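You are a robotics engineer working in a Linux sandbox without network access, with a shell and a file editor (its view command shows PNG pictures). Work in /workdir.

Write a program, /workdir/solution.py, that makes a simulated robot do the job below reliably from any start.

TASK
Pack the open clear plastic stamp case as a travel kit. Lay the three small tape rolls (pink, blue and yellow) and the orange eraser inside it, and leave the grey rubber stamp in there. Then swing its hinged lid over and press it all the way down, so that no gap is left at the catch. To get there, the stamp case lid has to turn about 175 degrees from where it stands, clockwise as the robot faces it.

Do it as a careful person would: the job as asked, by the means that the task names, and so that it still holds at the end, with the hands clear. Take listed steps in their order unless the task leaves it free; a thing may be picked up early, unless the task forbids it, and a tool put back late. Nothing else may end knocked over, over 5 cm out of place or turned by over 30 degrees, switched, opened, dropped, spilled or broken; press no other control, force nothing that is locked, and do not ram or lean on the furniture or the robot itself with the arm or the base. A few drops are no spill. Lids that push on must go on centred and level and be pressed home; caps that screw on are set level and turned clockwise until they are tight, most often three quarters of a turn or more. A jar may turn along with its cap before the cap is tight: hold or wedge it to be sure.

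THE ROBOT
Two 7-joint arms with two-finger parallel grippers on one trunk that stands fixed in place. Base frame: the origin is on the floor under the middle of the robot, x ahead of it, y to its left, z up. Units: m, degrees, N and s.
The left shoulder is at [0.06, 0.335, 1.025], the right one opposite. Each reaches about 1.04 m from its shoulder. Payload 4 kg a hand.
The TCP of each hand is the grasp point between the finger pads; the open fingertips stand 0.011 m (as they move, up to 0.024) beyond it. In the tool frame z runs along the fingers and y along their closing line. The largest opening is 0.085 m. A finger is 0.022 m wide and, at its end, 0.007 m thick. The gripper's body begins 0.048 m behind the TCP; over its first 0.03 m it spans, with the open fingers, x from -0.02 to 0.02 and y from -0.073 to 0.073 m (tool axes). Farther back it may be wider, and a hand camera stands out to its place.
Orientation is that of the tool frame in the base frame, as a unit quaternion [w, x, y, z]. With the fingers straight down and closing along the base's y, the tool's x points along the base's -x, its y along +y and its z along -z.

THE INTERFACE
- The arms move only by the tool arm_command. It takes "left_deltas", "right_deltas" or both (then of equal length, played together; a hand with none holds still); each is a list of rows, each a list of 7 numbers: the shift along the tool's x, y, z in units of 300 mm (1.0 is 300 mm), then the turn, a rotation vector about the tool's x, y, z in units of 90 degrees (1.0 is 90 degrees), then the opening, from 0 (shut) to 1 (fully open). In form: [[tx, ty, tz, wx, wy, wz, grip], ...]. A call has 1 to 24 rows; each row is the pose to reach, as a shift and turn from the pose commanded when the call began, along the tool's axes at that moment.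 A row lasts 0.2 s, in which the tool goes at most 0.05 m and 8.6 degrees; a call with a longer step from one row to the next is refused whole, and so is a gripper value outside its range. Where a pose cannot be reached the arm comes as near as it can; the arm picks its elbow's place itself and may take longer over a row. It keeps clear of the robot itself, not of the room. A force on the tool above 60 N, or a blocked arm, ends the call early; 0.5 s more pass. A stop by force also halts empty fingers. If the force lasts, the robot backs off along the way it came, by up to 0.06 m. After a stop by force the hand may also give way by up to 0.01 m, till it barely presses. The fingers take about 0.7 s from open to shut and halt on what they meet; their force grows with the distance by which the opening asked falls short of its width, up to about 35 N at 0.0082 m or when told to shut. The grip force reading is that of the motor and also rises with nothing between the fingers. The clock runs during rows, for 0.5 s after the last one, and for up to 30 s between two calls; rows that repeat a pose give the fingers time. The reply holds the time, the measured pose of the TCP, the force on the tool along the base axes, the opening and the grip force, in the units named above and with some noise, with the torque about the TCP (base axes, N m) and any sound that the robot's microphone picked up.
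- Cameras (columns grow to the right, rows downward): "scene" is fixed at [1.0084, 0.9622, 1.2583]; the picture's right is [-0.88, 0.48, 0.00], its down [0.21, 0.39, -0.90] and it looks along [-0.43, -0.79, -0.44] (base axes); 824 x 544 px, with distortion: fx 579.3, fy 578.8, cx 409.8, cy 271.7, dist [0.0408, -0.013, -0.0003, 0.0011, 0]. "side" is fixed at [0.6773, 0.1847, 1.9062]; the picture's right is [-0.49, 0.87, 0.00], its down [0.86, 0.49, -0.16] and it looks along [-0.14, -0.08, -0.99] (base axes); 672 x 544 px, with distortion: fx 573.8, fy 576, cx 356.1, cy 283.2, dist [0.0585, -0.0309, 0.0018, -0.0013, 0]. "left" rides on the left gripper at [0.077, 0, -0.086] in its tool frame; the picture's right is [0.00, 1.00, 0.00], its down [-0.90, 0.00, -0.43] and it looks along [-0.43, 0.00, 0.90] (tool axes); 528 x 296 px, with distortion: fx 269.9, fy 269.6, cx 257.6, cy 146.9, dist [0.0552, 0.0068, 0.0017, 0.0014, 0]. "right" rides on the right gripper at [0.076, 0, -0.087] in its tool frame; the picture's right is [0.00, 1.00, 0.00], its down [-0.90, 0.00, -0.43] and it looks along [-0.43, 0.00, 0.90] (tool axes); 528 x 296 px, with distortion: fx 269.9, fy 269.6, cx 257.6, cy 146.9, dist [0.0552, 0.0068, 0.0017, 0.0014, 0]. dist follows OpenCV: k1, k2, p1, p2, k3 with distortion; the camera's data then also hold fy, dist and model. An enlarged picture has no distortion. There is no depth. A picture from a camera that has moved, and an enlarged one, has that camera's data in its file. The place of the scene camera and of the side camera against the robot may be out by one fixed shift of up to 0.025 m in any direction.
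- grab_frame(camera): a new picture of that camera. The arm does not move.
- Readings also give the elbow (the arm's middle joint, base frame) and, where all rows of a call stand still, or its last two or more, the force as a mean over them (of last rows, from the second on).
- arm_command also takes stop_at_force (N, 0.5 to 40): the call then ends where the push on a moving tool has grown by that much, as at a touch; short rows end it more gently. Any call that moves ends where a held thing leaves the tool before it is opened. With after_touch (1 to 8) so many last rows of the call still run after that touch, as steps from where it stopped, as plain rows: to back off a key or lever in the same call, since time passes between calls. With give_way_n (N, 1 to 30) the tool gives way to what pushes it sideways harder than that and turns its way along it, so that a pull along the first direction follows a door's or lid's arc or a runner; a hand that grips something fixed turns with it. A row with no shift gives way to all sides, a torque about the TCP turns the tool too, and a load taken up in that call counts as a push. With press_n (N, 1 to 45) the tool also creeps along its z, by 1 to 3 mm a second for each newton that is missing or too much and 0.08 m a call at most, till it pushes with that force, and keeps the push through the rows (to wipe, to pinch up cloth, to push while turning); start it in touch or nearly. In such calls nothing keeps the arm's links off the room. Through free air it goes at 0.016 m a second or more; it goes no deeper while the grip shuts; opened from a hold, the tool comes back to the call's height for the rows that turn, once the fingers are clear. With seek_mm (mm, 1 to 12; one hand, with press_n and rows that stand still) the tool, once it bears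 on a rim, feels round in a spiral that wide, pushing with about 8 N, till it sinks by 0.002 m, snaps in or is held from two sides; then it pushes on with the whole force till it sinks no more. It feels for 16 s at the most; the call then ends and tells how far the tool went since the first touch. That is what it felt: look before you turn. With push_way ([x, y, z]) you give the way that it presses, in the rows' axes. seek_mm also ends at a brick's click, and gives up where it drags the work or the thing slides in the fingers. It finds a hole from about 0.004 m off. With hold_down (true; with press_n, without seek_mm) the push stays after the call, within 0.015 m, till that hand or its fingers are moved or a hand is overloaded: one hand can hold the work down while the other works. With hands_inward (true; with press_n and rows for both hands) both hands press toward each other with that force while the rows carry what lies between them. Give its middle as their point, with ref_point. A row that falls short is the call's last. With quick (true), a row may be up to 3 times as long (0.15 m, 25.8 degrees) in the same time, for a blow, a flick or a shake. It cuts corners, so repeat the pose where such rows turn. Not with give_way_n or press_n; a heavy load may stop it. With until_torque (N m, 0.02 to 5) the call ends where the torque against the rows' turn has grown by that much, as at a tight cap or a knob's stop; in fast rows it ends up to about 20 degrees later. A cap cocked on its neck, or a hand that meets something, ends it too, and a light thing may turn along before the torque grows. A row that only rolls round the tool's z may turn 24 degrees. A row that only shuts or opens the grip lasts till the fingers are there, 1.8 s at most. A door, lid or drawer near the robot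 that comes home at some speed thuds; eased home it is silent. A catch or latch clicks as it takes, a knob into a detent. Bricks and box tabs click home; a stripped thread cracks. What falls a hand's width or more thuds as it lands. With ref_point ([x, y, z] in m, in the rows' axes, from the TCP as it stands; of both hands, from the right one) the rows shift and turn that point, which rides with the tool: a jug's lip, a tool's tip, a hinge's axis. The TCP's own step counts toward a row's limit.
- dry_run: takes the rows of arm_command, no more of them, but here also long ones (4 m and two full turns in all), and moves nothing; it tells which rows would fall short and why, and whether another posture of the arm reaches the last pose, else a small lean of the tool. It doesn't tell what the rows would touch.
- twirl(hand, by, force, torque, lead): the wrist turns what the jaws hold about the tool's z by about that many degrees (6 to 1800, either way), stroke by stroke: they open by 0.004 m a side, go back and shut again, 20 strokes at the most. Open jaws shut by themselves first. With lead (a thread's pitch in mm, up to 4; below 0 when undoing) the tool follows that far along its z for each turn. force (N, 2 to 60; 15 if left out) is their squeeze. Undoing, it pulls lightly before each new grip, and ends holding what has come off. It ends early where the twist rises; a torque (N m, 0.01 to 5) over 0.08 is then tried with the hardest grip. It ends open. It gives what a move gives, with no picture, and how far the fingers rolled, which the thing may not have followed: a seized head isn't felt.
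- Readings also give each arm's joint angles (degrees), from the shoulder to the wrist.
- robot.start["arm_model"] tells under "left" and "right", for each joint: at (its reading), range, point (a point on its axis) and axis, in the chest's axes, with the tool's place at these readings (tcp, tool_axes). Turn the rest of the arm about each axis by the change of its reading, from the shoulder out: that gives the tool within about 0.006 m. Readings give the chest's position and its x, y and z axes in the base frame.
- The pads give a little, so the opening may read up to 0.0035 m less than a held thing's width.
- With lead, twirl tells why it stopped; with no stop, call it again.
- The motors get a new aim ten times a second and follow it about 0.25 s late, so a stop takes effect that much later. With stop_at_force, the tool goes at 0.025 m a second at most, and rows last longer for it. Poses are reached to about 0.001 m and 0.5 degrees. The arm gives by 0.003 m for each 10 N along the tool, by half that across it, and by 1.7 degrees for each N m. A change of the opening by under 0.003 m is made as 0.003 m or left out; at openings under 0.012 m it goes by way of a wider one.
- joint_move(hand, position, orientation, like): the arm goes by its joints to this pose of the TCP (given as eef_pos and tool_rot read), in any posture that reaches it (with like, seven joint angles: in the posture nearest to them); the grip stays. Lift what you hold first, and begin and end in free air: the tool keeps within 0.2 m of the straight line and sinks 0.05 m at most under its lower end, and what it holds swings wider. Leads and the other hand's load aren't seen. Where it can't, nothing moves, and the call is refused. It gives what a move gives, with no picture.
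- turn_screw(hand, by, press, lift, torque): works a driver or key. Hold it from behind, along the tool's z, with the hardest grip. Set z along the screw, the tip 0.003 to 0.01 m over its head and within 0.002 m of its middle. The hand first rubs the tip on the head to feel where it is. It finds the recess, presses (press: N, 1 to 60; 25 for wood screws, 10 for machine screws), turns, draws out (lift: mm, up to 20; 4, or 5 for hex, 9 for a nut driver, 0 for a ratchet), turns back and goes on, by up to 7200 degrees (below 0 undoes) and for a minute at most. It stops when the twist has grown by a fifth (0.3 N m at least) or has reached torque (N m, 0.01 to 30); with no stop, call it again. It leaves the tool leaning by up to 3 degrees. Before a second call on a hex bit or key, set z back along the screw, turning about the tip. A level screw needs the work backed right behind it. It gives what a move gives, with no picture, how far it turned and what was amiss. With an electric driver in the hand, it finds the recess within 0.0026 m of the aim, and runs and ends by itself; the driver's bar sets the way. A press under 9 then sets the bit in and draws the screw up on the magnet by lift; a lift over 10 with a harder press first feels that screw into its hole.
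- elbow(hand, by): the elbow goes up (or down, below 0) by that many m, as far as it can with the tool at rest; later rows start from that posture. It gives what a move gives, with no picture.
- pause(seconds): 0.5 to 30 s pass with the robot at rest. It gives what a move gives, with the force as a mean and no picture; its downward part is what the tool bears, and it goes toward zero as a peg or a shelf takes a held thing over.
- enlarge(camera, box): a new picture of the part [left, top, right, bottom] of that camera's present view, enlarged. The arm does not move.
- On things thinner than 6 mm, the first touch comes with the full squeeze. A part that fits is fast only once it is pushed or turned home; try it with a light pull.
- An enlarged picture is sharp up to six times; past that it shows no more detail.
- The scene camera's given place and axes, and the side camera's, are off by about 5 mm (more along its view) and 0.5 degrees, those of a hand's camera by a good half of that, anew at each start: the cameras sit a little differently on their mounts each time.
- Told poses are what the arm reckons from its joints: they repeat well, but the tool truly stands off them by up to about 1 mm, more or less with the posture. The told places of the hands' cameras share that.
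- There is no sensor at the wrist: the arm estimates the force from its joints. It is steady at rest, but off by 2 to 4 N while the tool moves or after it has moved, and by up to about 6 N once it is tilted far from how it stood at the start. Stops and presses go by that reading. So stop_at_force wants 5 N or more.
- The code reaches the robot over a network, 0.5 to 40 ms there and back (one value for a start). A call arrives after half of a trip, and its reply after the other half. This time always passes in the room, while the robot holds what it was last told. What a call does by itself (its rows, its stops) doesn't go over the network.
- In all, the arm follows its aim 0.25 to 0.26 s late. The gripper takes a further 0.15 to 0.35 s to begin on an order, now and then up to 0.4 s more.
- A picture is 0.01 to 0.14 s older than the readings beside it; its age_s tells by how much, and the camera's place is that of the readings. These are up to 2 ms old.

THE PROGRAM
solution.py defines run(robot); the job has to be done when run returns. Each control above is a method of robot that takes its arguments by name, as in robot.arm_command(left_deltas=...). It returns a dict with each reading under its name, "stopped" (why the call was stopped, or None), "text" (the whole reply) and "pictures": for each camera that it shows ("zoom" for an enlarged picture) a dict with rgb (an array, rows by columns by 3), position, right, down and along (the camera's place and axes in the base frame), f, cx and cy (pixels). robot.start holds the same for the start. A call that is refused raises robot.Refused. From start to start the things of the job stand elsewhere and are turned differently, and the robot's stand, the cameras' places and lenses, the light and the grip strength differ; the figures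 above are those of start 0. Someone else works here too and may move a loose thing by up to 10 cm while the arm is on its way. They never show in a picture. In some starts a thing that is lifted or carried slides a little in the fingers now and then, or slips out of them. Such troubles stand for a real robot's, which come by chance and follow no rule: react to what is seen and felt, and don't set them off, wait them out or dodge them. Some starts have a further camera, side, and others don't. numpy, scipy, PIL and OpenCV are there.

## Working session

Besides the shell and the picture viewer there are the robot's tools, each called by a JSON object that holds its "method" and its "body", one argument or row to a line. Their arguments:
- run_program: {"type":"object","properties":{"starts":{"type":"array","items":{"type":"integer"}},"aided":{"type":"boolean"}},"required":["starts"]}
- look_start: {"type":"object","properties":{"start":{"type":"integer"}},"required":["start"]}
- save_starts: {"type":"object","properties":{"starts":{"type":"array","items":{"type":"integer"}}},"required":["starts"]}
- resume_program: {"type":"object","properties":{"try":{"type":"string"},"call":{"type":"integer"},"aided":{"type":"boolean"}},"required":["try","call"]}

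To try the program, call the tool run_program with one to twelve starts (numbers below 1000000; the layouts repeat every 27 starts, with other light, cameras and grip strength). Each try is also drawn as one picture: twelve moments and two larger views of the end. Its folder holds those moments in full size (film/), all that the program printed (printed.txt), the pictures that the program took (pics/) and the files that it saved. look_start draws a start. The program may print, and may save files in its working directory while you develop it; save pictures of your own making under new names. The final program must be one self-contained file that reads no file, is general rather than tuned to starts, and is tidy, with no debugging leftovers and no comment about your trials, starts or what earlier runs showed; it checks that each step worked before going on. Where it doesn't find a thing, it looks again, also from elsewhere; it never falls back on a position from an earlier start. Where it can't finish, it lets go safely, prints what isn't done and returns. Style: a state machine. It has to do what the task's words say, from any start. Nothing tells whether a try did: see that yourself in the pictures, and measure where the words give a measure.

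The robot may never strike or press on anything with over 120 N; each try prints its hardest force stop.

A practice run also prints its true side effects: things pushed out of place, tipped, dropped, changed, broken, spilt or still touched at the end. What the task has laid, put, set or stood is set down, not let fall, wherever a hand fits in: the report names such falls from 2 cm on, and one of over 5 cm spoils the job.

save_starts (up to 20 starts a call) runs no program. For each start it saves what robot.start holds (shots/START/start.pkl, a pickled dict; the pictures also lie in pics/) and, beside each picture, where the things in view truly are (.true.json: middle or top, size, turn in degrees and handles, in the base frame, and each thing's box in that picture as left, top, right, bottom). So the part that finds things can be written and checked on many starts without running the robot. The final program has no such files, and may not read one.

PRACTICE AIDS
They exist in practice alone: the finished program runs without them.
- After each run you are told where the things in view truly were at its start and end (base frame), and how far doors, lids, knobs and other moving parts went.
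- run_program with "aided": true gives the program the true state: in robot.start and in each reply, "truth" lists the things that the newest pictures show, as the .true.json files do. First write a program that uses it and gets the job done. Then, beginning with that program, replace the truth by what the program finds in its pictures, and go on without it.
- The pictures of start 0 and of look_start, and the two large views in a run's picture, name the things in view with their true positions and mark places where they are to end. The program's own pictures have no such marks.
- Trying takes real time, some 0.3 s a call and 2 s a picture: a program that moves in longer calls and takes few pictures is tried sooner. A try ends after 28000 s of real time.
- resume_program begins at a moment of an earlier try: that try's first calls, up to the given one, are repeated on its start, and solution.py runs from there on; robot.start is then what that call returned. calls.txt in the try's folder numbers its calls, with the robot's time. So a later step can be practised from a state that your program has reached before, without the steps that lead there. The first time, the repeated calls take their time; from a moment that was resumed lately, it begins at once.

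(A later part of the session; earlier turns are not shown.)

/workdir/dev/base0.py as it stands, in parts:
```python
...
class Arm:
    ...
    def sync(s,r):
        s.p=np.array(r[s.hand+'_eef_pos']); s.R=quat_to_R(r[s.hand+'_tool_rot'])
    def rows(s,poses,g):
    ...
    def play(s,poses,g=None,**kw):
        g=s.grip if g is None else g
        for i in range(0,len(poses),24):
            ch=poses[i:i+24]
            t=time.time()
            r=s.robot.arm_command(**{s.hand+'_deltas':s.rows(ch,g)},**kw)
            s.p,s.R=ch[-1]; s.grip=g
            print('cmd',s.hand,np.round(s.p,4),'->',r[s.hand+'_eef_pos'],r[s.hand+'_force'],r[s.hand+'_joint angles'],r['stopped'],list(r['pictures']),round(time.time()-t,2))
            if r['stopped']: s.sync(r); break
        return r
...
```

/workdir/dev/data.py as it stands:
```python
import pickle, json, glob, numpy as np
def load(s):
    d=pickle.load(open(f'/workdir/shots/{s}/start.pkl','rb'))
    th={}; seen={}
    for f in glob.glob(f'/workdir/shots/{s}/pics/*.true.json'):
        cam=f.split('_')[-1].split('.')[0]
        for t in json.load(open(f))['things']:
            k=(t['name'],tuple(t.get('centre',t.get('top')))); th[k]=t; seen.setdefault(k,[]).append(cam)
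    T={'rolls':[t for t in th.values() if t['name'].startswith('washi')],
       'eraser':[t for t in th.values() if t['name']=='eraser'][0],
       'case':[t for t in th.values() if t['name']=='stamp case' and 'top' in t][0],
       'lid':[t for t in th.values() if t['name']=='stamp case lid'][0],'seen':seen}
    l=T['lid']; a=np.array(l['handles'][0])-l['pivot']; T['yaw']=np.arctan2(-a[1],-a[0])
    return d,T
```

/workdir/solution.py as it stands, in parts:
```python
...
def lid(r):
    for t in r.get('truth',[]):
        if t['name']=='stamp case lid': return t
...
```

View /workdir/pics/m_side.png

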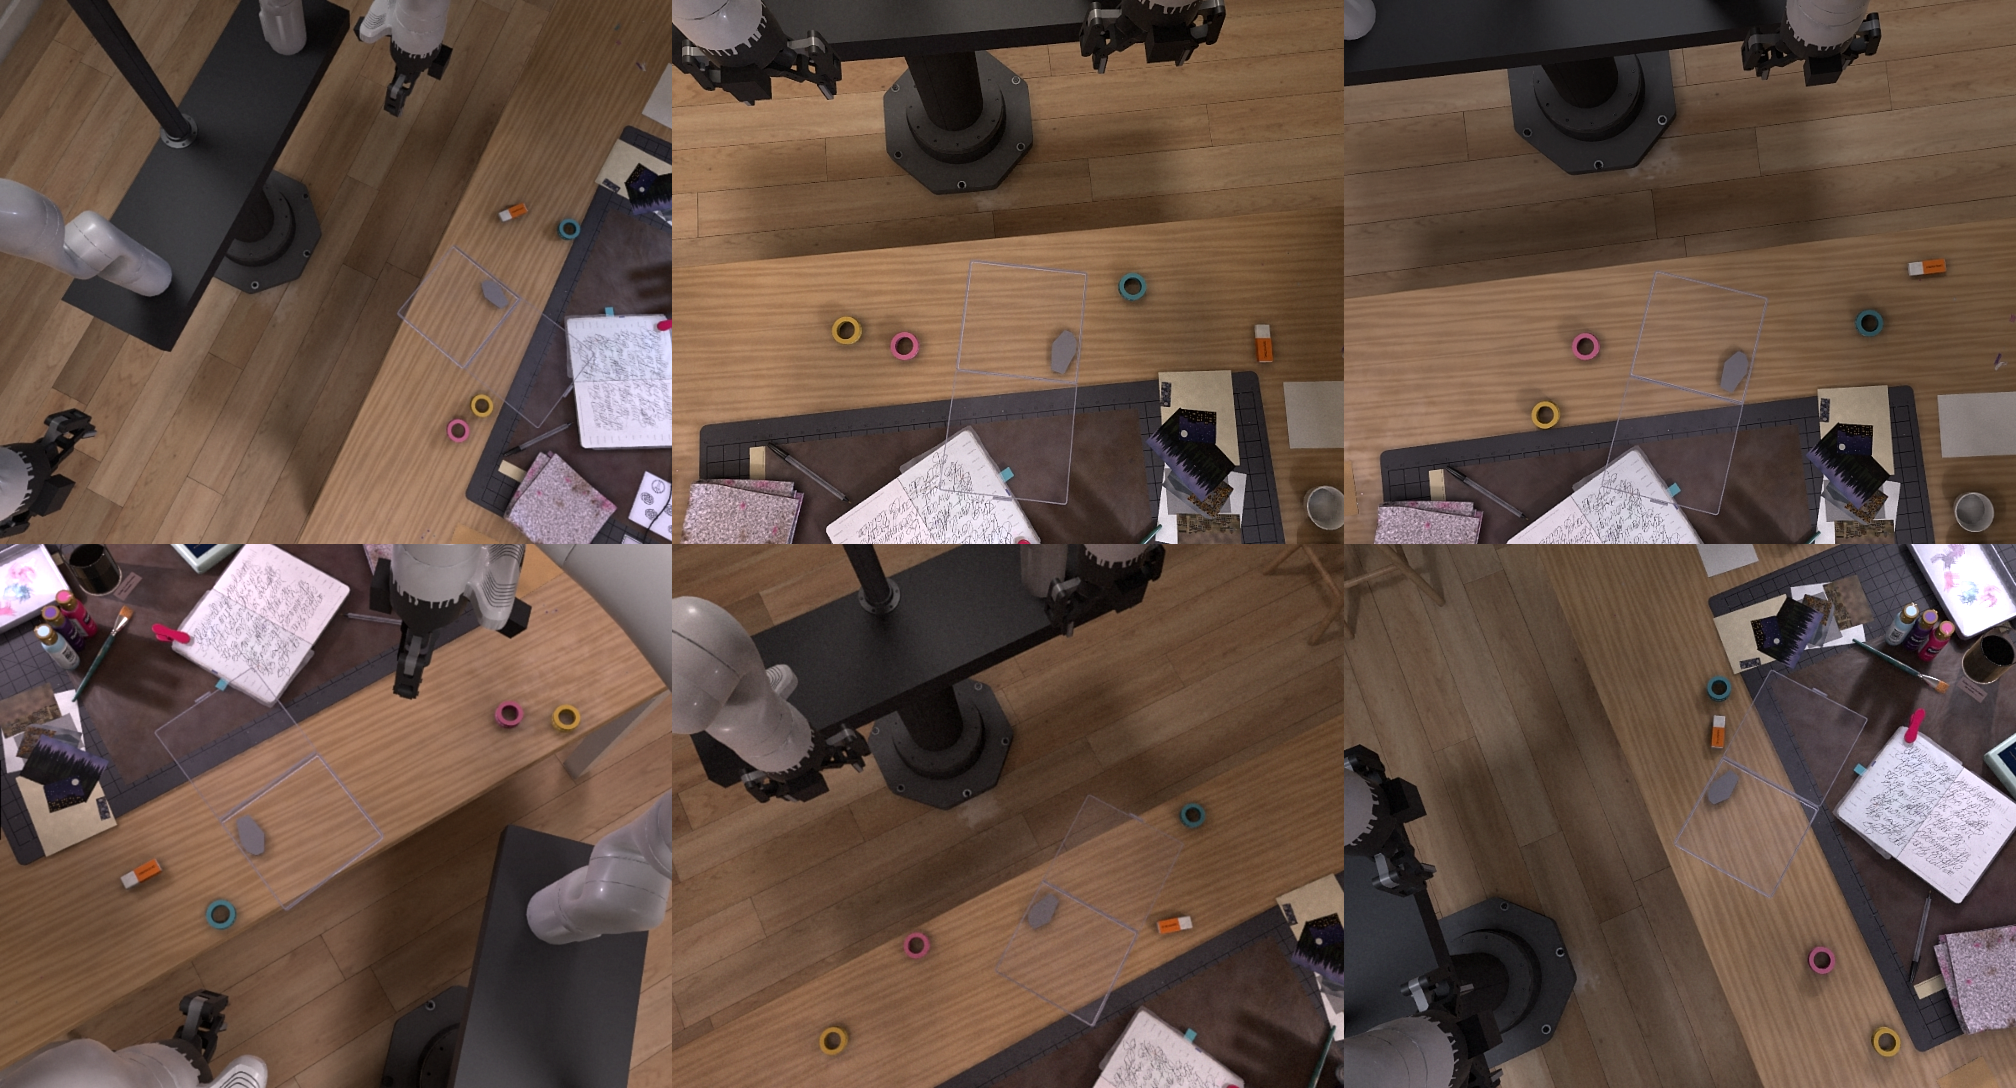

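```bash
mkdir -p /workdir/src; cd /workdir; cat > src/10_geometry.py <<'E'
"""Pack three tape rolls and an eraser into a clear stamp case, then shut and latch its lid."""
from dataclasses import dataclass, field, replace
from itertools import product

import cv2
import numpy as np
from scipy import ndimage, optimize
from scipy.spatial.transform import Rotation

# Lengths are in metres and angles in radians; joint angles are in degrees, as the robot tells them.
deg = np.radians
UP = np.array([0.0, 0.0, 1.0])

# The things of the job. The case's axes: u from hinge to catch, v along the hinge, z up from its foot.
CASE_U, CASE_V = 0.0925, 0.100            # half sizes
CASE_RIM, CASE_FLOOR, CASE_WALL = 0.020, 0.004, 0.003
LID_HINGE, LID_LENGTH, LID_OPEN = 0.021, 0.185, deg(175)
ROLL_RADIUS, ROLL_BORE, ROLL_HEIGHT = 0.022, 0.0135, 0.015
ERASER_LENGTH, ERASER_WIDTH, ERASER_HEIGHT = 0.062, 0.022, 0.012
STAMP_LENGTH, STAMP_WIDTH, STAMP_HEIGHT = 0.072, 0.041, 0.003

# The robot.
FULL_GAP = 0.085
PAD_HALF_WIDTH, PAD_THICKNESS = 0.011, 0.008
CAMERA_IN_TOOL = np.array([0.077, 0.0, -0.086])
CAMERA_PITCH = deg(25.5)                  # tilted by this much, a tool's camera looks straight down


# ---------------------------------------------------------------- geometry

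def heading(angle):
    return np.array([np.cos(angle), np.sin(angle), 0.0])


def bearing(vector):
    return float(np.arctan2(vector[1], vector[0]))


def wrap(angle, period=2 * np.pi):
    return (angle + period / 2) % period - period / 2


def turn_matrix(vector):
    return cv2.Rodrigues(np.asarray(vector, float))[0]


def turn_vector(matrix):
    return Rotation.from_matrix(matrix).as_rotvec()


def tool_axes(azimuth, tilt):
    """Fingers leaning by tilt from straight down toward azimuth, closing line level, camera on top."""
    ahead = heading(azimuth)
    z = np.sin(tilt) * ahead - np.cos(tilt) * UP
    x = np.cos(tilt) * ahead + np.sin(tilt) * UP
    return np.column_stack([x, np.cross(z, x), z])


def box_distance(points, low, high):
    """Signed distance from points to an axis-aligned box."""
    out = np.maximum(np.asarray(low) - points, points - np.asarray(high))
    return np.linalg.norm(np.maximum(out, 0), axis=-1) + np.minimum(out.max(axis=-1), 0)


@dataclass
class Pose:
    """A pose of the TCP; gap is the opening to ask for there, or None to keep it."""
    at: np.ndarray
    axes: np.ndarray
    gap: float = None

    def shifted(self, by):
        return Pose(self.at + by, self.axes, self.gap)

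    def to_base(self, points):
        return self.at + points @ self.axes.T


def between(start, end, step, turn):
    """Poses after start up to end, at most step and turn apart."""
    spin = turn_vector(start.axes.T @ end.axes)
    count = int(np.ceil(max(np.linalg.norm(end.at - start.at) / step, np.linalg.norm(spin) / turn, 1e-6)))
    return [Pose(start.at + (end.at - start.at) * t, start.axes @ turn_matrix(spin * t), end.gap)
            for t in np.arange(1, count + 1) / count]


def tip_length(gap):
    """How far the fingertips stand beyond the TCP; they swing forward on their links as they close."""
    link = 0.0572
    return 0.011 + link * (np.sqrt(1 - (gap / (2 * link) - 0.103) ** 2) - 0.768)


def hand_points(gap):
    """Points on the skin of fingers, links, palm and camera, in the tool frame."""
    tip, half = tip_length(gap), gap / 2
    finger = []
    for back in np.arange(0, 0.052, 0.004):
        thick = np.interp(back, [0, 0.015, 0.03, 0.05], [PAD_THICKNESS, 0.010, 0.019, 0.031])
        wide = PAD_HALF_WIDTH if back < 0.036 else 0.0195
        finger += [(x, half + y, tip - back) for x in (-wide, 0, wide) for y in (0, thick)]
    finger += [(x, y, -0.075) for x in (-0.02, 0.02) for y in (0.02, 0.045, 0.07)]
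    finger = np.array(finger)
    ring = np.arange(0, 2 * np.pi, np.pi / 6)
    body = [(radius * np.cos(a), radius * np.sin(a), z) for a in ring
            for radius, z in ((0.02, -0.05), (0.04, -0.085), (0.043, -0.13), (0.048, -0.17))]
    camera = CAMERA_IN_TOOL + np.array(list(product((-0.025, 0.025), repeat=3)))
    return np.vstack([finger, finger * [1, -1, 1], body, camera])


@dataclass
class Case:
    """The case: middle of its foot, bearing from hinge to catch, and its lid's angle from shut."""
    at: np.ndarray
    yaw: float
    lid: float = LID_OPEN

    @property
    def axes(self):
        return turn_matrix(UP * self.yaw)

    def to_base(self, points):
        return self.at + np.asarray(points) @ self.axes.T

    def to_own(self, points):
        return (np.asarray(points) - self.at) @ self.axes

    def lid_frame(self, angle=None):
        """The lid as a pose: x from the hinge to the free edge, y along the hinge, z out of its outer face."""
        angle = self.lid if angle is None else angle
        return Pose(self.to_base([-CASE_U, 0, LID_HINGE]), self.axes @ turn_matrix([0, -angle, 0]))

    def wall_distance(self, points):
        own = self.to_own(points)
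        ring = np.abs(box_distance(own[..., :2], [-CASE_U, -CASE_V], [CASE_U, CASE_V]) + CASE_WALL / 2)
        return box_distance(np.stack([ring, own[..., 2]], -1), [-1, -1], [CASE_WALL / 2, CASE_RIM])

    def lid_distance(self, points):
        frame = self.lid_frame()
        own = (points - frame.at) @ frame.axes
        plate = box_distance(own, [0, -CASE_V, -0.001], [LID_LENGTH, CASE_V, 0.002])
        catch = box_distance(own, [LID_LENGTH - 0.002, -0.018, -0.008], [LID_LENGTH + 0.004, 0.018, 0.002])
        return np.minimum(plate, catch)
E
cat > src/20_arm.py <<'E'


# ---------------------------------------------------------------- one arm

class Setback(Exception):
    """A step did not work out; the job goes on from a fresh look."""


class Arm:
    """Kinematics and motion of one arm, in the base frame."""
    EASY = np.array([0.0, 30, 0, 80, 0, 50, 0])
    CENTRING = np.array([0.2, 0.2, 1.0, 0, 0.5, 0, 0.5])

    def __init__(self, robot, hand):
        self.robot, self.hand = robot, hand
        model = robot.start["arm_model"][hand]
        chest, chest_axes = np.array(robot.start["chest position"]), np.array(robot.start["chest axes"])
        self.model_joints, self.limits = np.array(model["at"]), np.array(model["range"])
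        self.pivots = chest + np.array(model["point"]) @ chest_axes
        self.spindles = np.array(model["axis"]) @ chest_axes
        self.model_tool = Pose(chest + np.array(model["tcp"]) @ chest_axes,
                               (np.array(model["tool_axes"]) @ chest_axes).T)
        self.shoulder = self.pivots[1]
        self.hand_length = np.linalg.norm(self.model_tool.at - self.pivots[5])
        self.outward = np.sign(self.shoulder[1])
        self.read(robot.start)
        self.aim = replace(self.pose, gap=min(self.gap, FULL_GAP))

    def read(self, reply):
        w, x, y, z = reply[self.hand + "_tool_rot"]
        self.pose = Pose(np.array(reply[self.hand + "_eef_pos"]), Rotation.from_quat([x, y, z, w]).as_matrix())
        self.gap = reply[self.hand + "_finger_gap"]
        self.force = np.array(reply[self.hand + "_force"])
        self.joints = np.array(reply[self.hand + "_joint angles"])
        self.text = reply["text"]

    def stretch(self, at, fingers):
        """Distance from shoulder to wrist for a TCP place and finger direction."""
        return np.linalg.norm(at - self.hand_length * fingers - self.shoulder, axis=-1)

    def azimuth(self, point):
        return bearing(point - self.shoulder)

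    def forward(self, joints):
        """Tool pose, Jacobian and joint places at these joint angles."""
        axes, shift, pivots, spindles = np.eye(3), np.zeros(3), [], []
        for pivot, spindle, change in zip(self.pivots, self.spindles, deg(joints - self.model_joints)):
            pivots.append(axes @ pivot + shift)
            spindles.append(axes @ spindle)
            turn = turn_matrix(spindle * change)
            shift, axes = shift + axes @ (pivot - turn @ pivot), axes @ turn
        tool = Pose(axes @ self.model_tool.at + shift, axes @ self.model_tool.axes)
        pivots, spindles = np.array(pivots), np.array(spindles)
        return tool, np.vstack([np.cross(spindles, tool.at - pivots).T, spindles.T]), pivots

    def solve(self, pose, joints, rounds):
        """Joint angles near the given ones that reach the pose, or None."""
        for left in range(rounds + 6, 0, -1):
            tool, jacobian, _ = self.forward(joints)
            miss = np.concatenate([pose.at - tool.at, turn_vector(pose.axes @ tool.axes.T)])
            inverse = jacobian.T @ np.linalg.inv(jacobian @ jacobian.T + 2e-4 * np.eye(6))
            change = inverse @ miss
            if left > 6:
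                change += (np.eye(7) - inverse @ jacobian) @ (0.2 * self.CENTRING * deg(self.EASY - joints))
            change *= min(1, 0.4 / (np.abs(change).max() + 1e-9))
            joints = np.clip(joints + np.degrees(change), *self.limits.T)
        return joints if np.linalg.norm(miss[:3]) < 0.002 and np.linalg.norm(miss[3:]) < 0.01 else None

    def postures(self, poses):
        """Elbow-up postures at the first pose from which all poses can be followed, the easiest first."""
        found = []
        swing = np.degrees(self.azimuth(poses[0].at)) * np.sign(self.spindles[0][2])
        for roll, bend in ((0, 50), (0, -40), (80, 50), (-80, 50)):
            joints = self.solve(poses[0], np.array([swing, 30, 0, 80, roll, bend, 0.0]), 30)
            track = [joints]
            for start, end in zip(poses, poses[1:]):
                for pose in between(start, end, 0.08, deg(20)):
                    track.append(None if track[-1] is None else self.solve(pose, track[-1], 1))
            if track[-1] is None or any(np.abs(joints - other).max() < 25 for _, other in found):
                continue
            track = np.array(track)
            if min(self.forward(q)[2][3, 2] for q in track[::3]) < self.shoulder[2] - 0.05:
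                continue
            room = np.minimum(track - self.limits[:, 0], self.limits[:, 1] - track).min()
            found.append((np.abs(track[:, [2, 4, 6]]).mean() - 2 * min(room, 25), joints))
        return [joints for _, joints in sorted(found, key=lambda entry: entry[0])]

    def rows(self, poses):
        rows, gap = [], self.aim.gap
        for pose in poses:
            gap = gap if pose.gap is None else pose.gap
            shift = self.aim.axes.T @ (pose.at - self.aim.at) / 0.3
            turn = turn_vector(self.aim.axes.T @ pose.axes) / (np.pi / 2)
            rows.append([*map(float, shift), *map(float, turn), float(np.clip(gap / FULL_GAP, 0, 1))])
        return {self.hand + "_deltas": rows}

    def can_follow(self, poses):
        picks = np.unique(np.linspace(0, len(poses) - 1, 24).round().astype(int))
        return "fall short" not in self.robot.dry_run(**self.rows([poses[i] for i in picks]))["text"]

    def move(self, *poses, step=0.04, turn=deg(7), **options):
        """Go through the poses in straight lines; tell why the move was stopped, or None."""
        path = []
        for pose in poses:
            path += between(path[-1] if path else self.aim, pose, step, turn)
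        for first in range(0, len(path), 24):
            part = path[first:first + 24]
            rows = self.rows(part)
            reply = self.robot.arm_command(**rows, **options)
            self.read(reply)
            gap = rows[self.hand + "_deltas"][-1][6] * FULL_GAP
            astray = reply["stopped"] or np.linalg.norm(self.pose.at - part[-1].at) > 0.004
            self.aim = replace(self.pose if astray else part[-1], gap=gap)
            if reply["stopped"]:
                return reply["stopped"]
            if np.linalg.norm(self.pose.at - part[-1].at) > 0.015 and "press_n" not in options:
                return "the pose was not reached"
        return None

    def set_gap(self, gap):
        return self.move(replace(self.aim, gap=gap))

    def rest(self, seconds=0.5):
        self.read(self.robot.pause(seconds=seconds))

    def swing_to(self, pose, posture):
        """Go by the joints through free air; tell whether the robot took the move."""
        x, y, z, w = map(float, Rotation.from_matrix(pose.axes).as_quat())
        try:
            reply = self.robot.joint_move(hand=self.hand, position=[float(c) for c in pose.at],
                                          orientation=[w, x, y, z], like=[float(q) for q in posture])
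        except self.robot.Refused:
            return False
        self.read(reply)
        arrived = not reply["stopped"] and np.linalg.norm(self.pose.at - pose.at) < 0.004
        self.aim = replace(pose if arrived else self.pose, gap=self.aim.gap)
        return arrived
E
cat > src/45_lidplan.py <<'E'


# ---------------------------------------------------------------- planning the lid's swing

@dataclass
class Swing:
    """A way to carry the lid over with one of its side edges lying loosely between the fingers.

    The hinge is free and the case is light, so the fingers follow the edge's own arc: the lid rests on
    the outer finger up to the top and on the inner finger from there down. Along the arc the fingers
    have a skew (within the lid's plane, toward the hinge) and a slope (out of that plane).
    """
    arm: Arm
    case: Case
    side: int
    radius: float
    skew: np.ndarray = None
    slope: np.ndarray = None
    cost: float = 0.0

    ANGLES = deg(np.linspace(175, 5, 18))
    END_SLOPE = deg(31)
    WIDE, NARROW = 0.052, 0.024

    def frames(self, angles, skew, slope):
        """TCP places, finger directions, closing lines and gaps at these lid angles."""
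        sin, cos = np.sin(angles)[:, None], np.cos(angles)[:, None]
        u, v, _ = self.case.axes.T
        along, outer = cos * u + sin * UP, cos * UP - sin * u
        inward = -self.side * np.cos(skew)[:, None] * v - np.sin(skew)[:, None] * along
        fingers = np.cos(slope)[:, None] * inward + np.sin(slope)[:, None] * outer
        closing = np.cos(slope)[:, None] * outer - np.sin(slope)[:, None] * inward
        gap = np.interp(angles, deg([40, 70, 110, 140]), [self.WIDE, self.NARROW, self.NARROW, self.WIDE])
        across = np.interp(angles, deg([80, 100]), [-1, 1]) * (gap / 2 - 0.001)
        depth = 0.025 - 0.007 * np.abs(np.sin(skew))
        edge = self.case.lid_frame().at + self.radius * along + self.side * CASE_V * v
        at = edge - across[:, None] * closing - (tip_length(gap) - depth)[:, None] * fingers
        return at, fingers, closing, gap

    def fit(self):
        """Choose skew and slope so that the wrist stays in easy reach and well above the desk."""
        count = len(self.ANGLES)
        usual = -self.END_SLOPE * np.cos(self.ANGLES)
        ends = np.interp(np.arange(count), [0, 2, count - 3, count - 1], [1, 0, 0, 1])

        def strain(values):
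            skew, slope = values[:count], values[count:]
            at, fingers, _, _ = self.frames(self.ANGLES, skew, slope)
            wrist, stretch = at - self.arm.hand_length * fingers, self.arm.stretch(at, fingers)
            return np.concatenate([
                skew / deg(60), ends * skew / deg(35), np.maximum(np.abs(skew) - deg(45), 0) / deg(5),
                (slope - usual) / deg(25), ends * (slope - usual) / deg(0.7),
                np.diff(skew) / deg(14), np.diff(slope - usual) / deg(8),
                np.maximum(stretch - 0.67, 0) / 0.025, np.maximum(stretch - 0.705, 0) / 0.003,
                np.maximum(0.36 - stretch, 0) / 0.03, np.maximum(0.30 - wrist[:, 0], 0) / 0.03,
                np.maximum(-0.05 - self.arm.outward * wrist[:, 1], 0) / 0.1,
                np.maximum(self.case.at[2] + 0.17 - wrist[:, 2], 0) / 0.02])

        best = optimize.least_squares(strain, np.concatenate([np.zeros(count), usual]), ftol=1e-3, max_nfev=25)
        self.skew, self.slope, self.cost = best.x[:count], best.x[count:], best.cost
        return self

    def arc(self):
        """Poses from under the open lid to just above the rim."""
        angles = deg(np.arange(175, 4, -2.5))
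        skew, slope = (np.interp(-angles, -self.ANGLES, values) for values in (self.skew, self.slope))
        poses = []
        for angle, at, fingers, closing, gap in zip(angles, *self.frames(angles, skew, slope)):
            closing = closing * np.sign(np.cross(closing, fingers) @ self.case.lid_frame(angle).axes[:, 0])
            pose = Pose(at, np.column_stack([np.cross(closing, fingers), closing, fingers]), gap)
            if angle < deg(30) and self.lowest(pose) < CASE_RIM + 0.004:
                poses.append(pose.shifted(UP * (CASE_RIM + 0.004 - self.lowest(pose))))
                break
            poses.append(pose)
        return [poses[0].shifted(UP * (0.006 - self.lowest(poses[0])))] + poses[1:]

    def lowest(self, pose):
        return pose.to_base(hand_points(pose.gap))[:, 2].min() - self.case.at[2]

    def paths(self):
        """The way in under the edge, the arc, and the way out from under the lowered lid."""
        arc = self.arc()
        back = arc[0].shifted(-0.06 * arc[0].axes[:, 2])
        out = arc[-1].shifted(0.035 * self.side * self.case.axes[:, 1])
        away = out.shifted(-0.03 * out.axes[:, 2] + 0.07 * UP)
        return [back.shifted(0.10 * UP), back, arc[0]], arc[1:], [out, away]
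E
cat > dev/t_swing.py <<'E'
import sys,time; sys.path.insert(0,'/workdir/dev')
from data import *
exec(''.join(open('/workdir/src/'+f).read() for f in ['10_geometry.py','20_arm.py','45_lidplan.py']))
class Rb: pass
for s in map(int,sys.argv[1:]):
    d,T=load(s); rb=Rb(); rb.start=d
    arms=[Arm(rb,h) for h in('left','right')]
    case=Case(np.array([*T['case']['top'][:2],0.76]),T['yaw'])
    t=time.time(); sw=sorted([Swing(a,case,sd,r).fit() for a in arms for sd in(-1,1) for r in(0.08,0.11,0.15)],key=lambda w:w.cost)
    print('start',s,'yaw',round(np.degrees(case.yaw)),round(time.time()-t,1))
    for w in sw[:4]:
        i,a,o=w.paths(); P=i+a+o; t=time.time(); q=w.arm.postures(i+a[::4]+o)
        st=[w.arm.stretch(p.at,p.axes[:,2]) for p in P]
        print('  ',w.arm.hand[0],w.side,w.radius,round(w.cost,1),'skew',np.degrees(w.skew[[0,4,8,13,17]]).round(),'slope',np.degrees(w.slope[[0,8,17]]).round(),'st',round(min(st),3),round(max(st),3),len(q),q[0].round() if q else '')
E
python3 dev/t_swing.py 0 1 2 5 6 7 8 9 14 17 26
```

```text
start 0 yaw -101 0.7
   l -1 0.08 2.8 skew [ 9. 23. 22. -0. -8.] slope [ 31. -10. -31.] st 0.295 0.397 1 [-64.  50. -61. 122.  -0. -17. -33.]
   l -1 0.11 3.1 skew [  8.  21.  16.  -5. -12.] slope [ 31. -12. -31.] st 0.291 0.409 1 [-67.  52. -62. 119.  -2. -14. -29.]
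   l -1 0.15 3.4 skew [  7.  16.   3. -11. -16.] slope [ 31. -14. -31.] st 0.29 0.427 1 [-70.  53. -62. 116.  -4. -11. -24.]
   r -1 0.08 32.3 skew [-47. -28.  14.  46.  41.] slope [ 31.  35. -31.] st 0.576 0.692 1 [69. 62. 31. 62. 30.  1. 25.]
start 1 yaw -163 0.5
   l -1 0.11 0.3 skew [-12.  -1.   7.   3.   1.] slope [ 31.   3. -31.] st 0.547 0.675 1 [-17.  64. -25.  55. -46.  47.  12.]
   l -1 0.08 0.3 skew [-5.  4. 12.  6.  2.] slope [ 31.   3. -31.] st 0.585 0.673 1 [-17.  64. -24.  53. -45.  54.  14.]
   l -1 0.15 0.6 skew [-21.  -7.  -1.  -0.  -0.] slope [ 31.   3. -31.] st 0.498 0.68 1 [-17.  64. -28.  56. -46.  36.   8.]
   r 1 0.08 17.8 skew [-49. -25.  18.  45.  27.] slope [ 31.  35. -31.] st 0.671 0.706 1 [ -8.  67. -28.  50. -46.  39.   6.]
start 2 yaw -176 0.5
   l -1 0.08 1.0 skew [-16.   0.  12.  13.   5.] slope [ 31.   7. -31.] st 0.63 0.677 0 
   l -1 0.11 1.1 skew [-23.  -5.   7.   8.   3.] slope [ 31.   7. -31.] st 0.598 0.679 0 
   l -1 0.15 1.5 skew [-32. -11.   0.   3.   1.] slope [ 31.   6. -31.] st 0.552 0.682 0 
   r 1 0.08 2.9 skew [-28.  -4.  12.  21.   9.] slope [ 31.  13. -31.] st 0.649 0.68 1 [ -5.  65. -28.  55. -46.  40.   9.]
start 5 yaw 1 0.4
   l 1 0.15 0.0 skew [-0. -0. -0. -1. -1.] slope [ 31.   3. -31.] st 0.409 0.662 2 [-46.  77. -87. 112.  34.  35. 138.]
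   r -1 0.15 0.0 skew [-0. -0. -0. -2. -5.] slope [ 31.   3. -31.] st 0.428 0.669 2 [-58.  78. -87. 106.  24.  50. 155.]
   l 1 0.11 0.1 skew [1. 3. 7. 3. 1.] slope [ 31.   3. -31.] st 0.442 0.617 2 [-44.  76. -86. 105.  30.  37. 142.]
   r -1 0.11 0.1 skew [1. 3. 7. 3. 1.] slope [ 31.   3. -31.] st 0.462 0.64 2 [ -5.  41.  15. 101. 117. -84.  51.]
start 6 yaw 166 0.5
   r 1 0.08 0.6 skew [-13.   2.  12.   8.   3.] slope [ 31.   4. -31.] st 0.619 0.675 1 [-23.  64. -23.  53. -46.  57.  15.]
   r 1 0.11 0.6 skew [-19.  -3.   7.   4.   2.] slope [ 31.   4. -31.] st 0.584 0.678 1 [-25.  65. -29.  54. -42.  48.  11.]
   r 1 0.15 1.1 skew [-29. -10.  -1.   0.   0.] slope [ 31.   3. -31.] st 0.536 0.682 1 [-23.  64. -28.  56. -47.  38.  10.]
   l -1 0.08 14.3 skew [-47. -22.  15.  39.  24.] slope [ 31.  31. -31.] st 0.661 0.702 1 [ -2.  67. -30.  52. -44.  28.   1.]
start 7 yaw 91 0.6
   r 1 0.08 0.8 skew [ 2.  5. 12. 10.  4.] slope [ 31.   8. -31.] st 0.314 0.393 1 [ -8.  31. -20. 131. -20. -43. -65.]
   r 1 0.11 0.8 skew [1. 2. 6. 6. 3.] slope [ 31.   9. -31.] st 0.312 0.411 1 [-13.  31. -22. 131. -16. -42. -66.]
   r 1 0.15 0.8 skew [-1. -1. -1.  1.  0.] slope [ 31.   9. -31.] st 0.312 0.434 1 [-21.  32. -24. 131. -12. -42. -66.]
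   l 1 0.08 9.3 skew [-31. -13.  12.  32.  21.] slope [ 31.  20. -31.] st 0.517 0.622 1 [73. 56. 39. 80. 17. -8. 33.]
start 8 yaw 168 0.5
   r 1 0.08 0.7 skew [-16.   1.  12.   9.   4.] slope [ 31.   4. -31.] st 0.615 0.678 1 [ -5.  64. -29.  57. -45.  34.   6.]
   r 1 0.11 0.9 skew [-23.  -4.   7.   5.   2.] slope [ 31.   4. -31.] st 0.584 0.682 1 [ -5.  64. -32.  58. -43.  25.   2.]
   r 1 0.15 1.7 skew [-34. -12.  -1.   0.   0.] slope [ 31.   3. -31.] st 0.54 0.689 0 
   l -1 0.08 14.2 skew [-47. -22.  20.  42.  24.] slope [ 31.  33. -31.] st 0.663 0.693 1 [-21.  66. -26.  52. -48.  47.  11.]
start 9 yaw 159 0.5
   r 1 0.11 0.3 skew [-11.  -1.   7.   3.   1.] slope [ 31.   3. -31.] st 0.539 0.676 0 
   r 1 0.08 0.3 skew [-4.  4. 12.  6.  2.] slope [ 31.   3. -31.] st 0.568 0.673 0 
   r 1 0.15 0.6 skew [-20.  -7.  -0.  -0.  -0.] slope [ 31.   3. -31.] st 0.501 0.683 0 
   l 1 0.08 9.2 skew [-35. -12.  24.  37.  22.] slope [ 31.  22. -31.] st 0.631 0.678 1 [ 49.  64.  23.  53.  49.  55. -15.]
start 14 yaw 116 0.5
   r 1 0.15 0.0 skew [-0. -0. -0. -0. -1.] slope [ 31.   3. -31.] st 0.383 0.484 1 [  0.  38. -28. 117. -15. -33. -57.]
   r 1 0.11 0.1 skew [1. 3. 7. 3. 1.] slope [ 31.   3. -31.] st 0.381 0.465 1 [  7.  37. -26. 118. -19. -34. -57.]
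   r 1 0.08 0.2 skew [ 2.  6. 13.  6.  2.] slope [ 31.   3. -31.] st 0.382 0.451 1 [ 11.  37. -24. 118. -22. -35. -57.]
   l 1 0.11 0.7 skew [-11.  -2.   7.   7.   3.] slope [ 31.   6. -31.] st 0.435 0.574 1 [ 70.  51.  29.  86.  62.  37. -32.]
start 17 yaw 142 0.5
   r 1 0.11 0.1 skew [ 1.  3.  7.  1. -5.] slope [ 31.   3. -31.] st 0.41 0.571 2 [ -34.   55.   37.   79.  102. -101. -127.]
   r 1 0.15 0.2 skew [ -0.  -0.  -0.  -4. -12.] slope [ 31.   3. -31.] st 0.389 0.603 2 [ -35.   58.   37.   70.   98. -101. -133.]
   r 1 0.08 0.2 skew [ 2.  6. 13.  5.  1.] slope [ 31.   3. -31.] st 0.431 0.548 2 [ -34.   52.   37.   85.  105. -100. -122.]
   r -1 0.08 9.1 skew [-34. -10.  34.  38.  18.] slope [ 31.  24. -31.] st 0.671 0.723 0 
start 26 yaw -142 0.5
   l -1 0.15 0.0 skew [-2. -1. -0. -0. -0.] slope [ 31.   3. -31.] st 0.429 0.671 0 
   l -1 0.11 0.1 skew [1. 3. 7. 3. 1.] slope [ 31.   3. -31.] st 0.469 0.649 0 
   l -1 0.08 0.2 skew [ 2.  6. 13.  6.  2.] slope [ 31.   3. -31.] st 0.5 0.627 0 
   r -1 0.08 60.0 skew [-66. -41.  20.  47.  45.] slope [ 31.  47. -31.] st 0.658 0.709 1 [57. 66. 33. 55. 40. 13.  9.]
```

```bash
cd /workdir; python3 - <<'E'
import re
p='src/20_arm.py'; s=open(p).read()
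old=s[s.index('    def postures'):s.index('    def rows')]
new='''    def postures(self, poses):
        """Elbow-up postures at the first pose, those best suited to follow the other poses first."""
        path = [pose for start, end in zip(poses, poses[1:]) for pose in between(start, end, 0.08, deg(20))]
        swing = np.degrees(self.azimuth(poses[0].at)) * np.sign(self.spindles[0][2])
        found = []
        for roll, bend in ((0, 50), (0, -40), (80, 50), (-80, 50)):
            first = self.solve(poses[0], np.array([swing, 30, 0, 80, roll, bend, 0.0]), 30)
            if first is None or self.forward(first)[2][3, 2] < self.shoulder[2]:
                continue
            if any(np.abs(first - other).max() < 25 for _, other in found):
                continue
            track = [first]
            while len(track) <= len(path) and (joints := self.solve(path[len(track) - 1], track[-1], 1)) is not None:
                track.append(joints)
            track = np.array(track)
            room = np.minimum(track - self.limits[:, 0], self.limits[:, 1] - track).min()
            unfinished = len(track) <= len(path)
            found.append((np.abs(track[:, [2, 4, 6]]).mean() - 2 * min(room, 25) + 100 * unfinished, first))
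        return [joints for _, joints in sorted(found, key=lambda entry: entry[0])]

'''
open(p,'w').write(s.replace(old,new))
E
cat > dev/x_lid.py <<'E'

class Spy:
    def __init__(s,r): s.r=r; s.start=r.start; s.Refused=r.Refused; s.last=r.start
    def __getattr__(s,n):
        def f(**k):
            o=getattr(s.r,n)(**k); s.last=o
            if n=='dry_run': print('dry',o['text'][:150])
            snd=[l for l in o['text'].split('\n') if 'sound' in l.lower() or 'stop' in l.lower()]
            if snd: print('   ',snd)
            return o
        return f
def lid(r):
    for t in r.get('truth',[]):
        if t['name']=='stamp case lid': return t
def show(robot,arm,tag):
    t=lid(robot.last)
    print(tag,t and (t['now'],t['pivot'],t['axis']),arm.joints.round().tolist(),arm.force.tolist(),arm.pose.at[2])
def truecase(r):
    l=lid(r); a=np.array(l['axis']); yaw=np.arctan2(a[0],-a[1]); c=np.array(l['pivot'])+CASE_U*heading(yaw); c[2]=0.76
    return Case(c,yaw)
def run(robot):
    robot=Spy(robot)
    arms=[Arm(robot,h) for h in('left','right')]
    case=truecase(robot.start)
    sw=sorted([Swing(a,case,sd,r).fit() for a in arms for sd in(-1,1) for r in RADII],key=lambda w:w.cost)
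    w=sw[0]; arm=w.arm
    for a in arms:
        if a is not arm:
            p=Pose(np.array([0.42,0.5*a.outward,1.15]),tool_axes(0,0.3)); a.swing_to(p,a.postures([p])[0])
    i,a,o=w.paths(); q=arm.postures(i+a[::4]+o)[0]
    arm.swing_to(i[0],q); print(arm.hand,w.side,w.radius,q.round(),arm.joints)
    robot.grab_frame(camera='side')
    arm.set_gap(i[0].gap)
    if not arm.can_follow(i[1:]+a+o): return
    arm.move(i[1]); arm.move(i[2],stop_at_force=8); show(robot,arm,'in')
    for k in range(0,len(a),17):
        r=arm.move(*a[k:k+17]); show(robot,arm,f'arc {r}')
    arm.move(o[0],step=0.004); show(robot,arm,'out'); arm.move(o[1]); show(robot,arm,'away')
    case=truecase(robot.last)
    spot=case.to_base([CASE_U-0.012,0,LID_HINGE+0.002])
    for tilt in deg([0,10,20,30,40]):
        R=tool_axes(arm.azimuth(spot),tilt); p=Pose(spot,R,0.0)
        p=p.shifted(spot-p.to_base(hand_points(0))[np.argmin(p.to_base(hand_points(0))[:,2])])
        if arm.stretch(p.at+0.05*UP,R[:,2])<0.68: break
    h=p.shifted(0.1*UP); arm.swing_to(h,arm.postures([h,p])[0]); arm.set_gap(0); arm.move(p.shifted(0.012*UP)); print('tilt',np.degrees(tilt),'z0',p.at[2])
    for dz in (0.004,0.002,0,-0.002,-0.004,-0.006):
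        arm.move(p.shifted(dz*UP)); show(robot,arm,f'press {dz}')
    arm.move(h); show(robot,arm,'up')
E
cat src/10_geometry.py src/20_arm.py src/45_lidplan.py dev/x_lid.py > solution.py; echo "RADII=(0.11,)" >> solution.py
```

```text
(no output)
```

{"method": "run_program", "body": {
  "starts": [2,5],
  "aided": true
}}

```text
start 2: the program ran to its end; ended at 57 s after 23 calls; force stops 0; side effects: none; picture: runs/005_start2/film.png
truly, at the start (base frame, m): washi tape roll middle [0.691, -0.288, 0.767], turned 41.0 degrees; stamp case top [0.668, 0.096, 0.764], turned -176.0 degrees; washi tape roll middle [0.68, 0.391, 0.767], turned 0.0 degrees; washi tape roll middle [0.707, -0.139, 0.767], turned 177.0 degrees; eraser middle [0.588, 0.298, 0.766], turned -157.0 degrees; stamp case lid middle [0.853, 0.11, 0.789], turned to 175.0 degrees (shut 0.0, open 175.0)
truly, at the end (base frame, m): washi tape roll middle [0.691, -0.288, 0.767], turned 41.0 degrees; stamp case top [0.666, 0.077, 0.764], turned -179.0 degrees; washi tape roll middle [0.68, 0.391, 0.767], turned 0.0 degrees; washi tape roll middle [0.707, -0.139, 0.767], turned 177.0 degrees; eraser middle [0.588, 0.298, 0.766], turned -157.0 degrees; stamp case lid middle [0.665, 0.077, 0.781], turned to -0.0 degrees (shut 0.0, open 175.0); stamp case middle [0.666, 0.077, 0.77], turned -179.0 degrees; cling stamp middle [0.708, 0.151, 0.765], turned -178.0 degrees; pebble picture offcut middle [0.85, 0.365, 0.764], its own corners [[0.832, 0.377, 0.764], [0.829, 0.361, 0.764], [0.868, 0.353, 0.763], [0.871, 0.369, 0.764]], 100% lying open; journal front pages middle [0.998, 0.03, 0.771], turned to 180.8 degrees (shut 0.0, open 183.0)
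truly, parts that move: stamp case lid turns from 0 (shut) to 175 (open) degrees: 175 at the start, -0 to 175 on the way, -0 at the end; blue paint flip lid turns from 0 (shut) to 150 (open) degrees: -0 at the start, -0 to -0 on the way, -0 at the end; pink clip jaw turns from 0 (shut) to 34 (open) degrees: 11.9 at the start, 11.9 to 11.9 on the way, 11.9 at the end; journal front pages turns from 0 (shut) to 183 (open) degrees: 180.8 at the start, 180.8 to 180.8 on the way, 180.8 at the end
left -1 0.11 [-21.  66. -24.  51. -46.  56.  14.] [-21.6  65.7 -24.3  50.6 -45.9  55.3  13.7]
dry every row is in reach
in (175.0, [0.76, 0.103, 0.781], [-0.07, 1.0, 0.0]) [-16.0, 80.0, -25.0, 44.0, -47.0, 49.0, 20.0] [-0.2, 0.4, 0.0] 0.8059
arc None (137.1, [0.753, 0.092, 0.781], [-0.07, 1.0, 0.0]) [-28.0, 82.0, -44.0, 53.0, -44.0, 54.0, 76.0] [2.3, -2.2, -0.5] 0.8758
arc None (101.4, [0.75, 0.089, 0.781], [-0.07, 1.0, 0.0]) [-30.0, 86.0, -51.0, 46.0, -31.0, 72.0, 114.0] [-0.5, -3.5, -0.6] 0.8911
arc None (45.6, [0.755, 0.085, 0.781], [-0.03, 1.0, 0.0]) [-28.0, 84.0, -53.0, 46.0, -17.0, 78.0, 148.0] [0.2, -0.2, 0.5] 0.8744
arc None (8.1, [0.758, 0.078, 0.781], [-0.01, 1.0, 0.0]) [-36.0, 82.0, -63.0, 69.0, 5.0, 56.0, 172.0] [1.2, -0.8, -0.4] 0.8256
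out (-0.0, [0.758, 0.078, 0.781], [-0.01, 1.0, 0.0]) [-41.0, 86.0, -72.0, 68.0, 16.0, 61.0, 167.0] [-0.6, -1.8, -0.9] 0.8252
away (-0.0, [0.758, 0.078, 0.781], [-0.01, 1.0, 0.0]) [-43.0, 79.0, -75.0, 66.0, 13.0, 68.0, 163.0] [0.8, 0.5, -0.1] 0.9111
tilt 0.0 z0 0.8069661735639476
press 0.004 (-0.0, [0.758, 0.078, 0.781], [-0.01, 1.0, 0.0]) [24.0, 51.0, -3.0, 71.0, 2.0, 58.0, -1.0] [0.9, 0.7, 2.1] 0.8106
press 0.002 (-0.0, [0.758, 0.078, 0.781], [-0.01, 1.0, 0.0]) [24.0, 52.0, -3.0, 71.0, 2.0, 57.0, -1.0] [-0.1, 0.3, 1.4] 0.8085
press 0 (-0.0, [0.758, 0.078, 0.781], [-0.01, 1.0, 0.0]) [24.0, 52.0, -3.0, 71.0, 2.0, 57.0, -1.0] [-0.1, 0.8, 0.2] 0.8069
press -0.002 (-0.0, [0.758, 0.078, 0.781], [-0.01, 1.0, 0.0]) [24.0, 52.0, -3.0, 71.0, 2.0, 57.0, -1.0] [0.0, 0.3, 2.2] 0.8054
press -0.004 (-0.0, [0.758, 0.078, 0.781], [-0.01, 1.0, 0.0]) [24.0, 52.0, -3.0, 71.0, 2.0, 57.0, -1.0] [-0.7, 0.8, 4.2] 0.8053
press -0.006 (-0.0, [0.758, 0.078, 0.781], [-0.01, 1.0, 0.0]) [24.0, 52.0, -3.0, 71.0, 2.0, 57.0, -1.0] [-1.6, 1.3, 7.6] 0.8053
up (-0.0, [0.758, 0.078, 0.781], [-0.01, 1.0, 0.0]) [24.0, 45.0, -3.0, 65.0, 2.0, 70.0, -1.0] [-0.1, 0.4, 0.0] 0.9035

start 5: the program ran to its end; ended at 49 s after 23 calls; force stops 0; side effects: none; picture: runs/005_start5/film.png
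truly, at the start (base frame, m): washi tape roll middle [0.801, -0.229, 0.767], turned -125.0 degrees; stamp case top [0.698, -0.049, 0.764], turned 1.0 degrees; washi tape roll middle [0.61, 0.334, 0.767], turned 87.0 degrees; washi tape roll middle [0.666, -0.421, 0.767], turned -158.0 degrees; eraser middle [0.735, 0.388, 0.766], turned -40.0 degrees; stamp case lid middle [0.513, -0.053, 0.789], turned to 175.0 degrees (shut 0.0, open 175.0)
truly, at the end (base frame, m): washi tape roll middle [0.801, -0.229, 0.767], turned -125.0 degrees; stamp case top [0.698, -0.066, 0.764], turned 5.0 degrees; washi tape roll middle [0.61, 0.334, 0.767], turned 87.0 degrees; washi tape roll middle [0.666, -0.421, 0.767], turned -158.0 degrees; eraser middle [0.735, 0.388, 0.766], turned -40.0 degrees; stamp case lid middle [0.698, -0.065, 0.781], turned to -0.0 degrees (shut 0.0, open 175.0); stamp case middle [0.698, -0.066, 0.77], turned 5.0 degrees; cling stamp middle [0.661, -0.143, 0.765], turned 6.0 degrees; ballpoint pen middle [0.924, -0.211, 0.768], turned -130.0 degrees; pen cap middle [0.881, -0.265, 0.769], turned -130.0 degrees; journal front pages middle [0.998, 0.029, 0.771], turned to 180.8 degrees (shut 0.0, open 183.0); written journal page middle [1.062, -0.089, 0.775], turned to -0.0 degrees (shut 0.0, open 181.0); blank journal page middle [1.062, -0.089, 0.775], turned to -0.0 degrees (shut 0.0, open 181.0); art journal middle [1.065, -0.089, 0.769], turned -61.0 degrees; paint towel middle [1.0, -0.33, 0.774], its own corners [[0.945, -0.231, 0.766], [0.94, -0.24, 0.772], [0.927, -0.242, 0.776], [0.952, -0.232, 0.783]], 27% lying open
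truly, parts that move: stamp case lid turns from 0 (shut) to 175 (open) degrees: 175 at the start, -0 to 175 on the way, -0 at the end; journal front pages turns from 0 (shut) to 183 (open) degrees: 180.8 at the start, 180.8 to 180.8 on the way, 180.8 at the end; written journal page turns from 0 (shut) to 181 (open) degrees: -0 at the start, -0 to -0 on the way, -0 at the end; blank journal page turns from 0 (shut) to 181 (open) degrees: -0 at the start, -0 to -0 on the way, -0 at the end
left 1 0.11 [-44.  76. -86. 105.  31.  37. 142.] [-43.7  76.3 -85.9 105.1  31.1  37.1 141.1]
dry every row is in reach
in (175.0, [0.606, -0.051, 0.781], [0.02, -1.0, 0.0]) [-35.0, 87.0, -73.0, 105.0, 41.0, 23.0, 143.0] [-5.5, -1.1, -2.1] 0.8061
arc None (135.9, [0.612, -0.059, 0.781], [0.02, -1.0, 0.0]) [-33.0, 94.0, -81.0, 82.0, 16.0, 52.0, 129.0] [-6.6, -3.0, -2.1] 0.8747
arc None (99.7, [0.615, -0.061, 0.781], [0.01, -1.0, 0.0]) [-36.0, 95.0, -77.0, 83.0, -2.0, 41.0, 103.0] [-6.0, -2.4, -1.6] 0.8911
arc None (44.6, [0.609, -0.067, 0.781], [0.07, -1.0, 0.0]) [-32.0, 84.0, -67.0, 88.0, -20.0, 22.0, 71.0] [-5.4, -2.1, -1.2] 0.8741
arc None (8.8, [0.606, -0.074, 0.781], [0.09, -1.0, 0.0]) [-16.0, 74.0, -44.0, 66.0, -28.0, 43.0, 31.0] [-5.1, -1.3, -1.4] 0.8254
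out (-0.0, [0.606, -0.074, 0.781], [0.09, -1.0, 0.0]) [-19.0, 74.0, -43.0, 66.0, -27.0, 46.0, 32.0] [-3.9, -2.5, -1.9] 0.8255
away (-0.0, [0.606, -0.074, 0.781], [0.09, -1.0, 0.0]) [-22.0, 66.0, -43.0, 67.0, -28.0, 52.0, 27.0] [-4.7, -1.9, -1.0] 0.9102
tilt 29.999999999999996 z0 0.8092553151378857
press 0.004 (-0.0, [0.606, -0.074, 0.781], [0.09, -1.0, 0.0]) [27.0, 63.0, -2.0, 52.0, 3.0, 35.0, -1.0] [-1.7, 0.9, 0.3] 0.8136
press 0.002 (-0.0, [0.606, -0.074, 0.781], [0.09, -1.0, 0.0]) [27.0, 63.0, -2.0, 52.0, 3.0, 34.0, -1.0] [-2.2, 0.5, 0.1] 0.8114
press 0 (-0.0, [0.606, -0.074, 0.781], [0.09, -1.0, 0.0]) [27.0, 64.0, -2.0, 52.0, 3.0, 34.0, -1.0] [-2.3, 0.6, 0.1] 0.8093
press -0.002 (-0.0, [0.606, -0.074, 0.781], [0.09, -1.0, 0.0]) [27.0, 64.0, -2.0, 52.0, 3.0, 34.0, -1.0] [-2.7, 1.1, 1.8] 0.8082
press -0.004 (-0.0, [0.606, -0.074, 0.781], [0.09, -1.0, 0.0]) [27.0, 64.0, -2.0, 52.0, 3.0, 34.0, -1.0] [-3.2, 1.4, 4.2] 0.8081
press -0.006 (-0.0, [0.606, -0.074, 0.781], [0.09, -1.0, 0.0]) [27.0, 64.0, -2.0, 53.0, 3.0, 34.0, -1.0] [-3.1, 1.1, 5.3] 0.8081
up (-0.0, [0.606, -0.074, 0.781], [0.09, -1.0, 0.0]) [27.0, 58.0, -3.0, 46.0, 3.0, 46.0, -1.0] [-1.2, 0.7, -0.3] 0.9054
```

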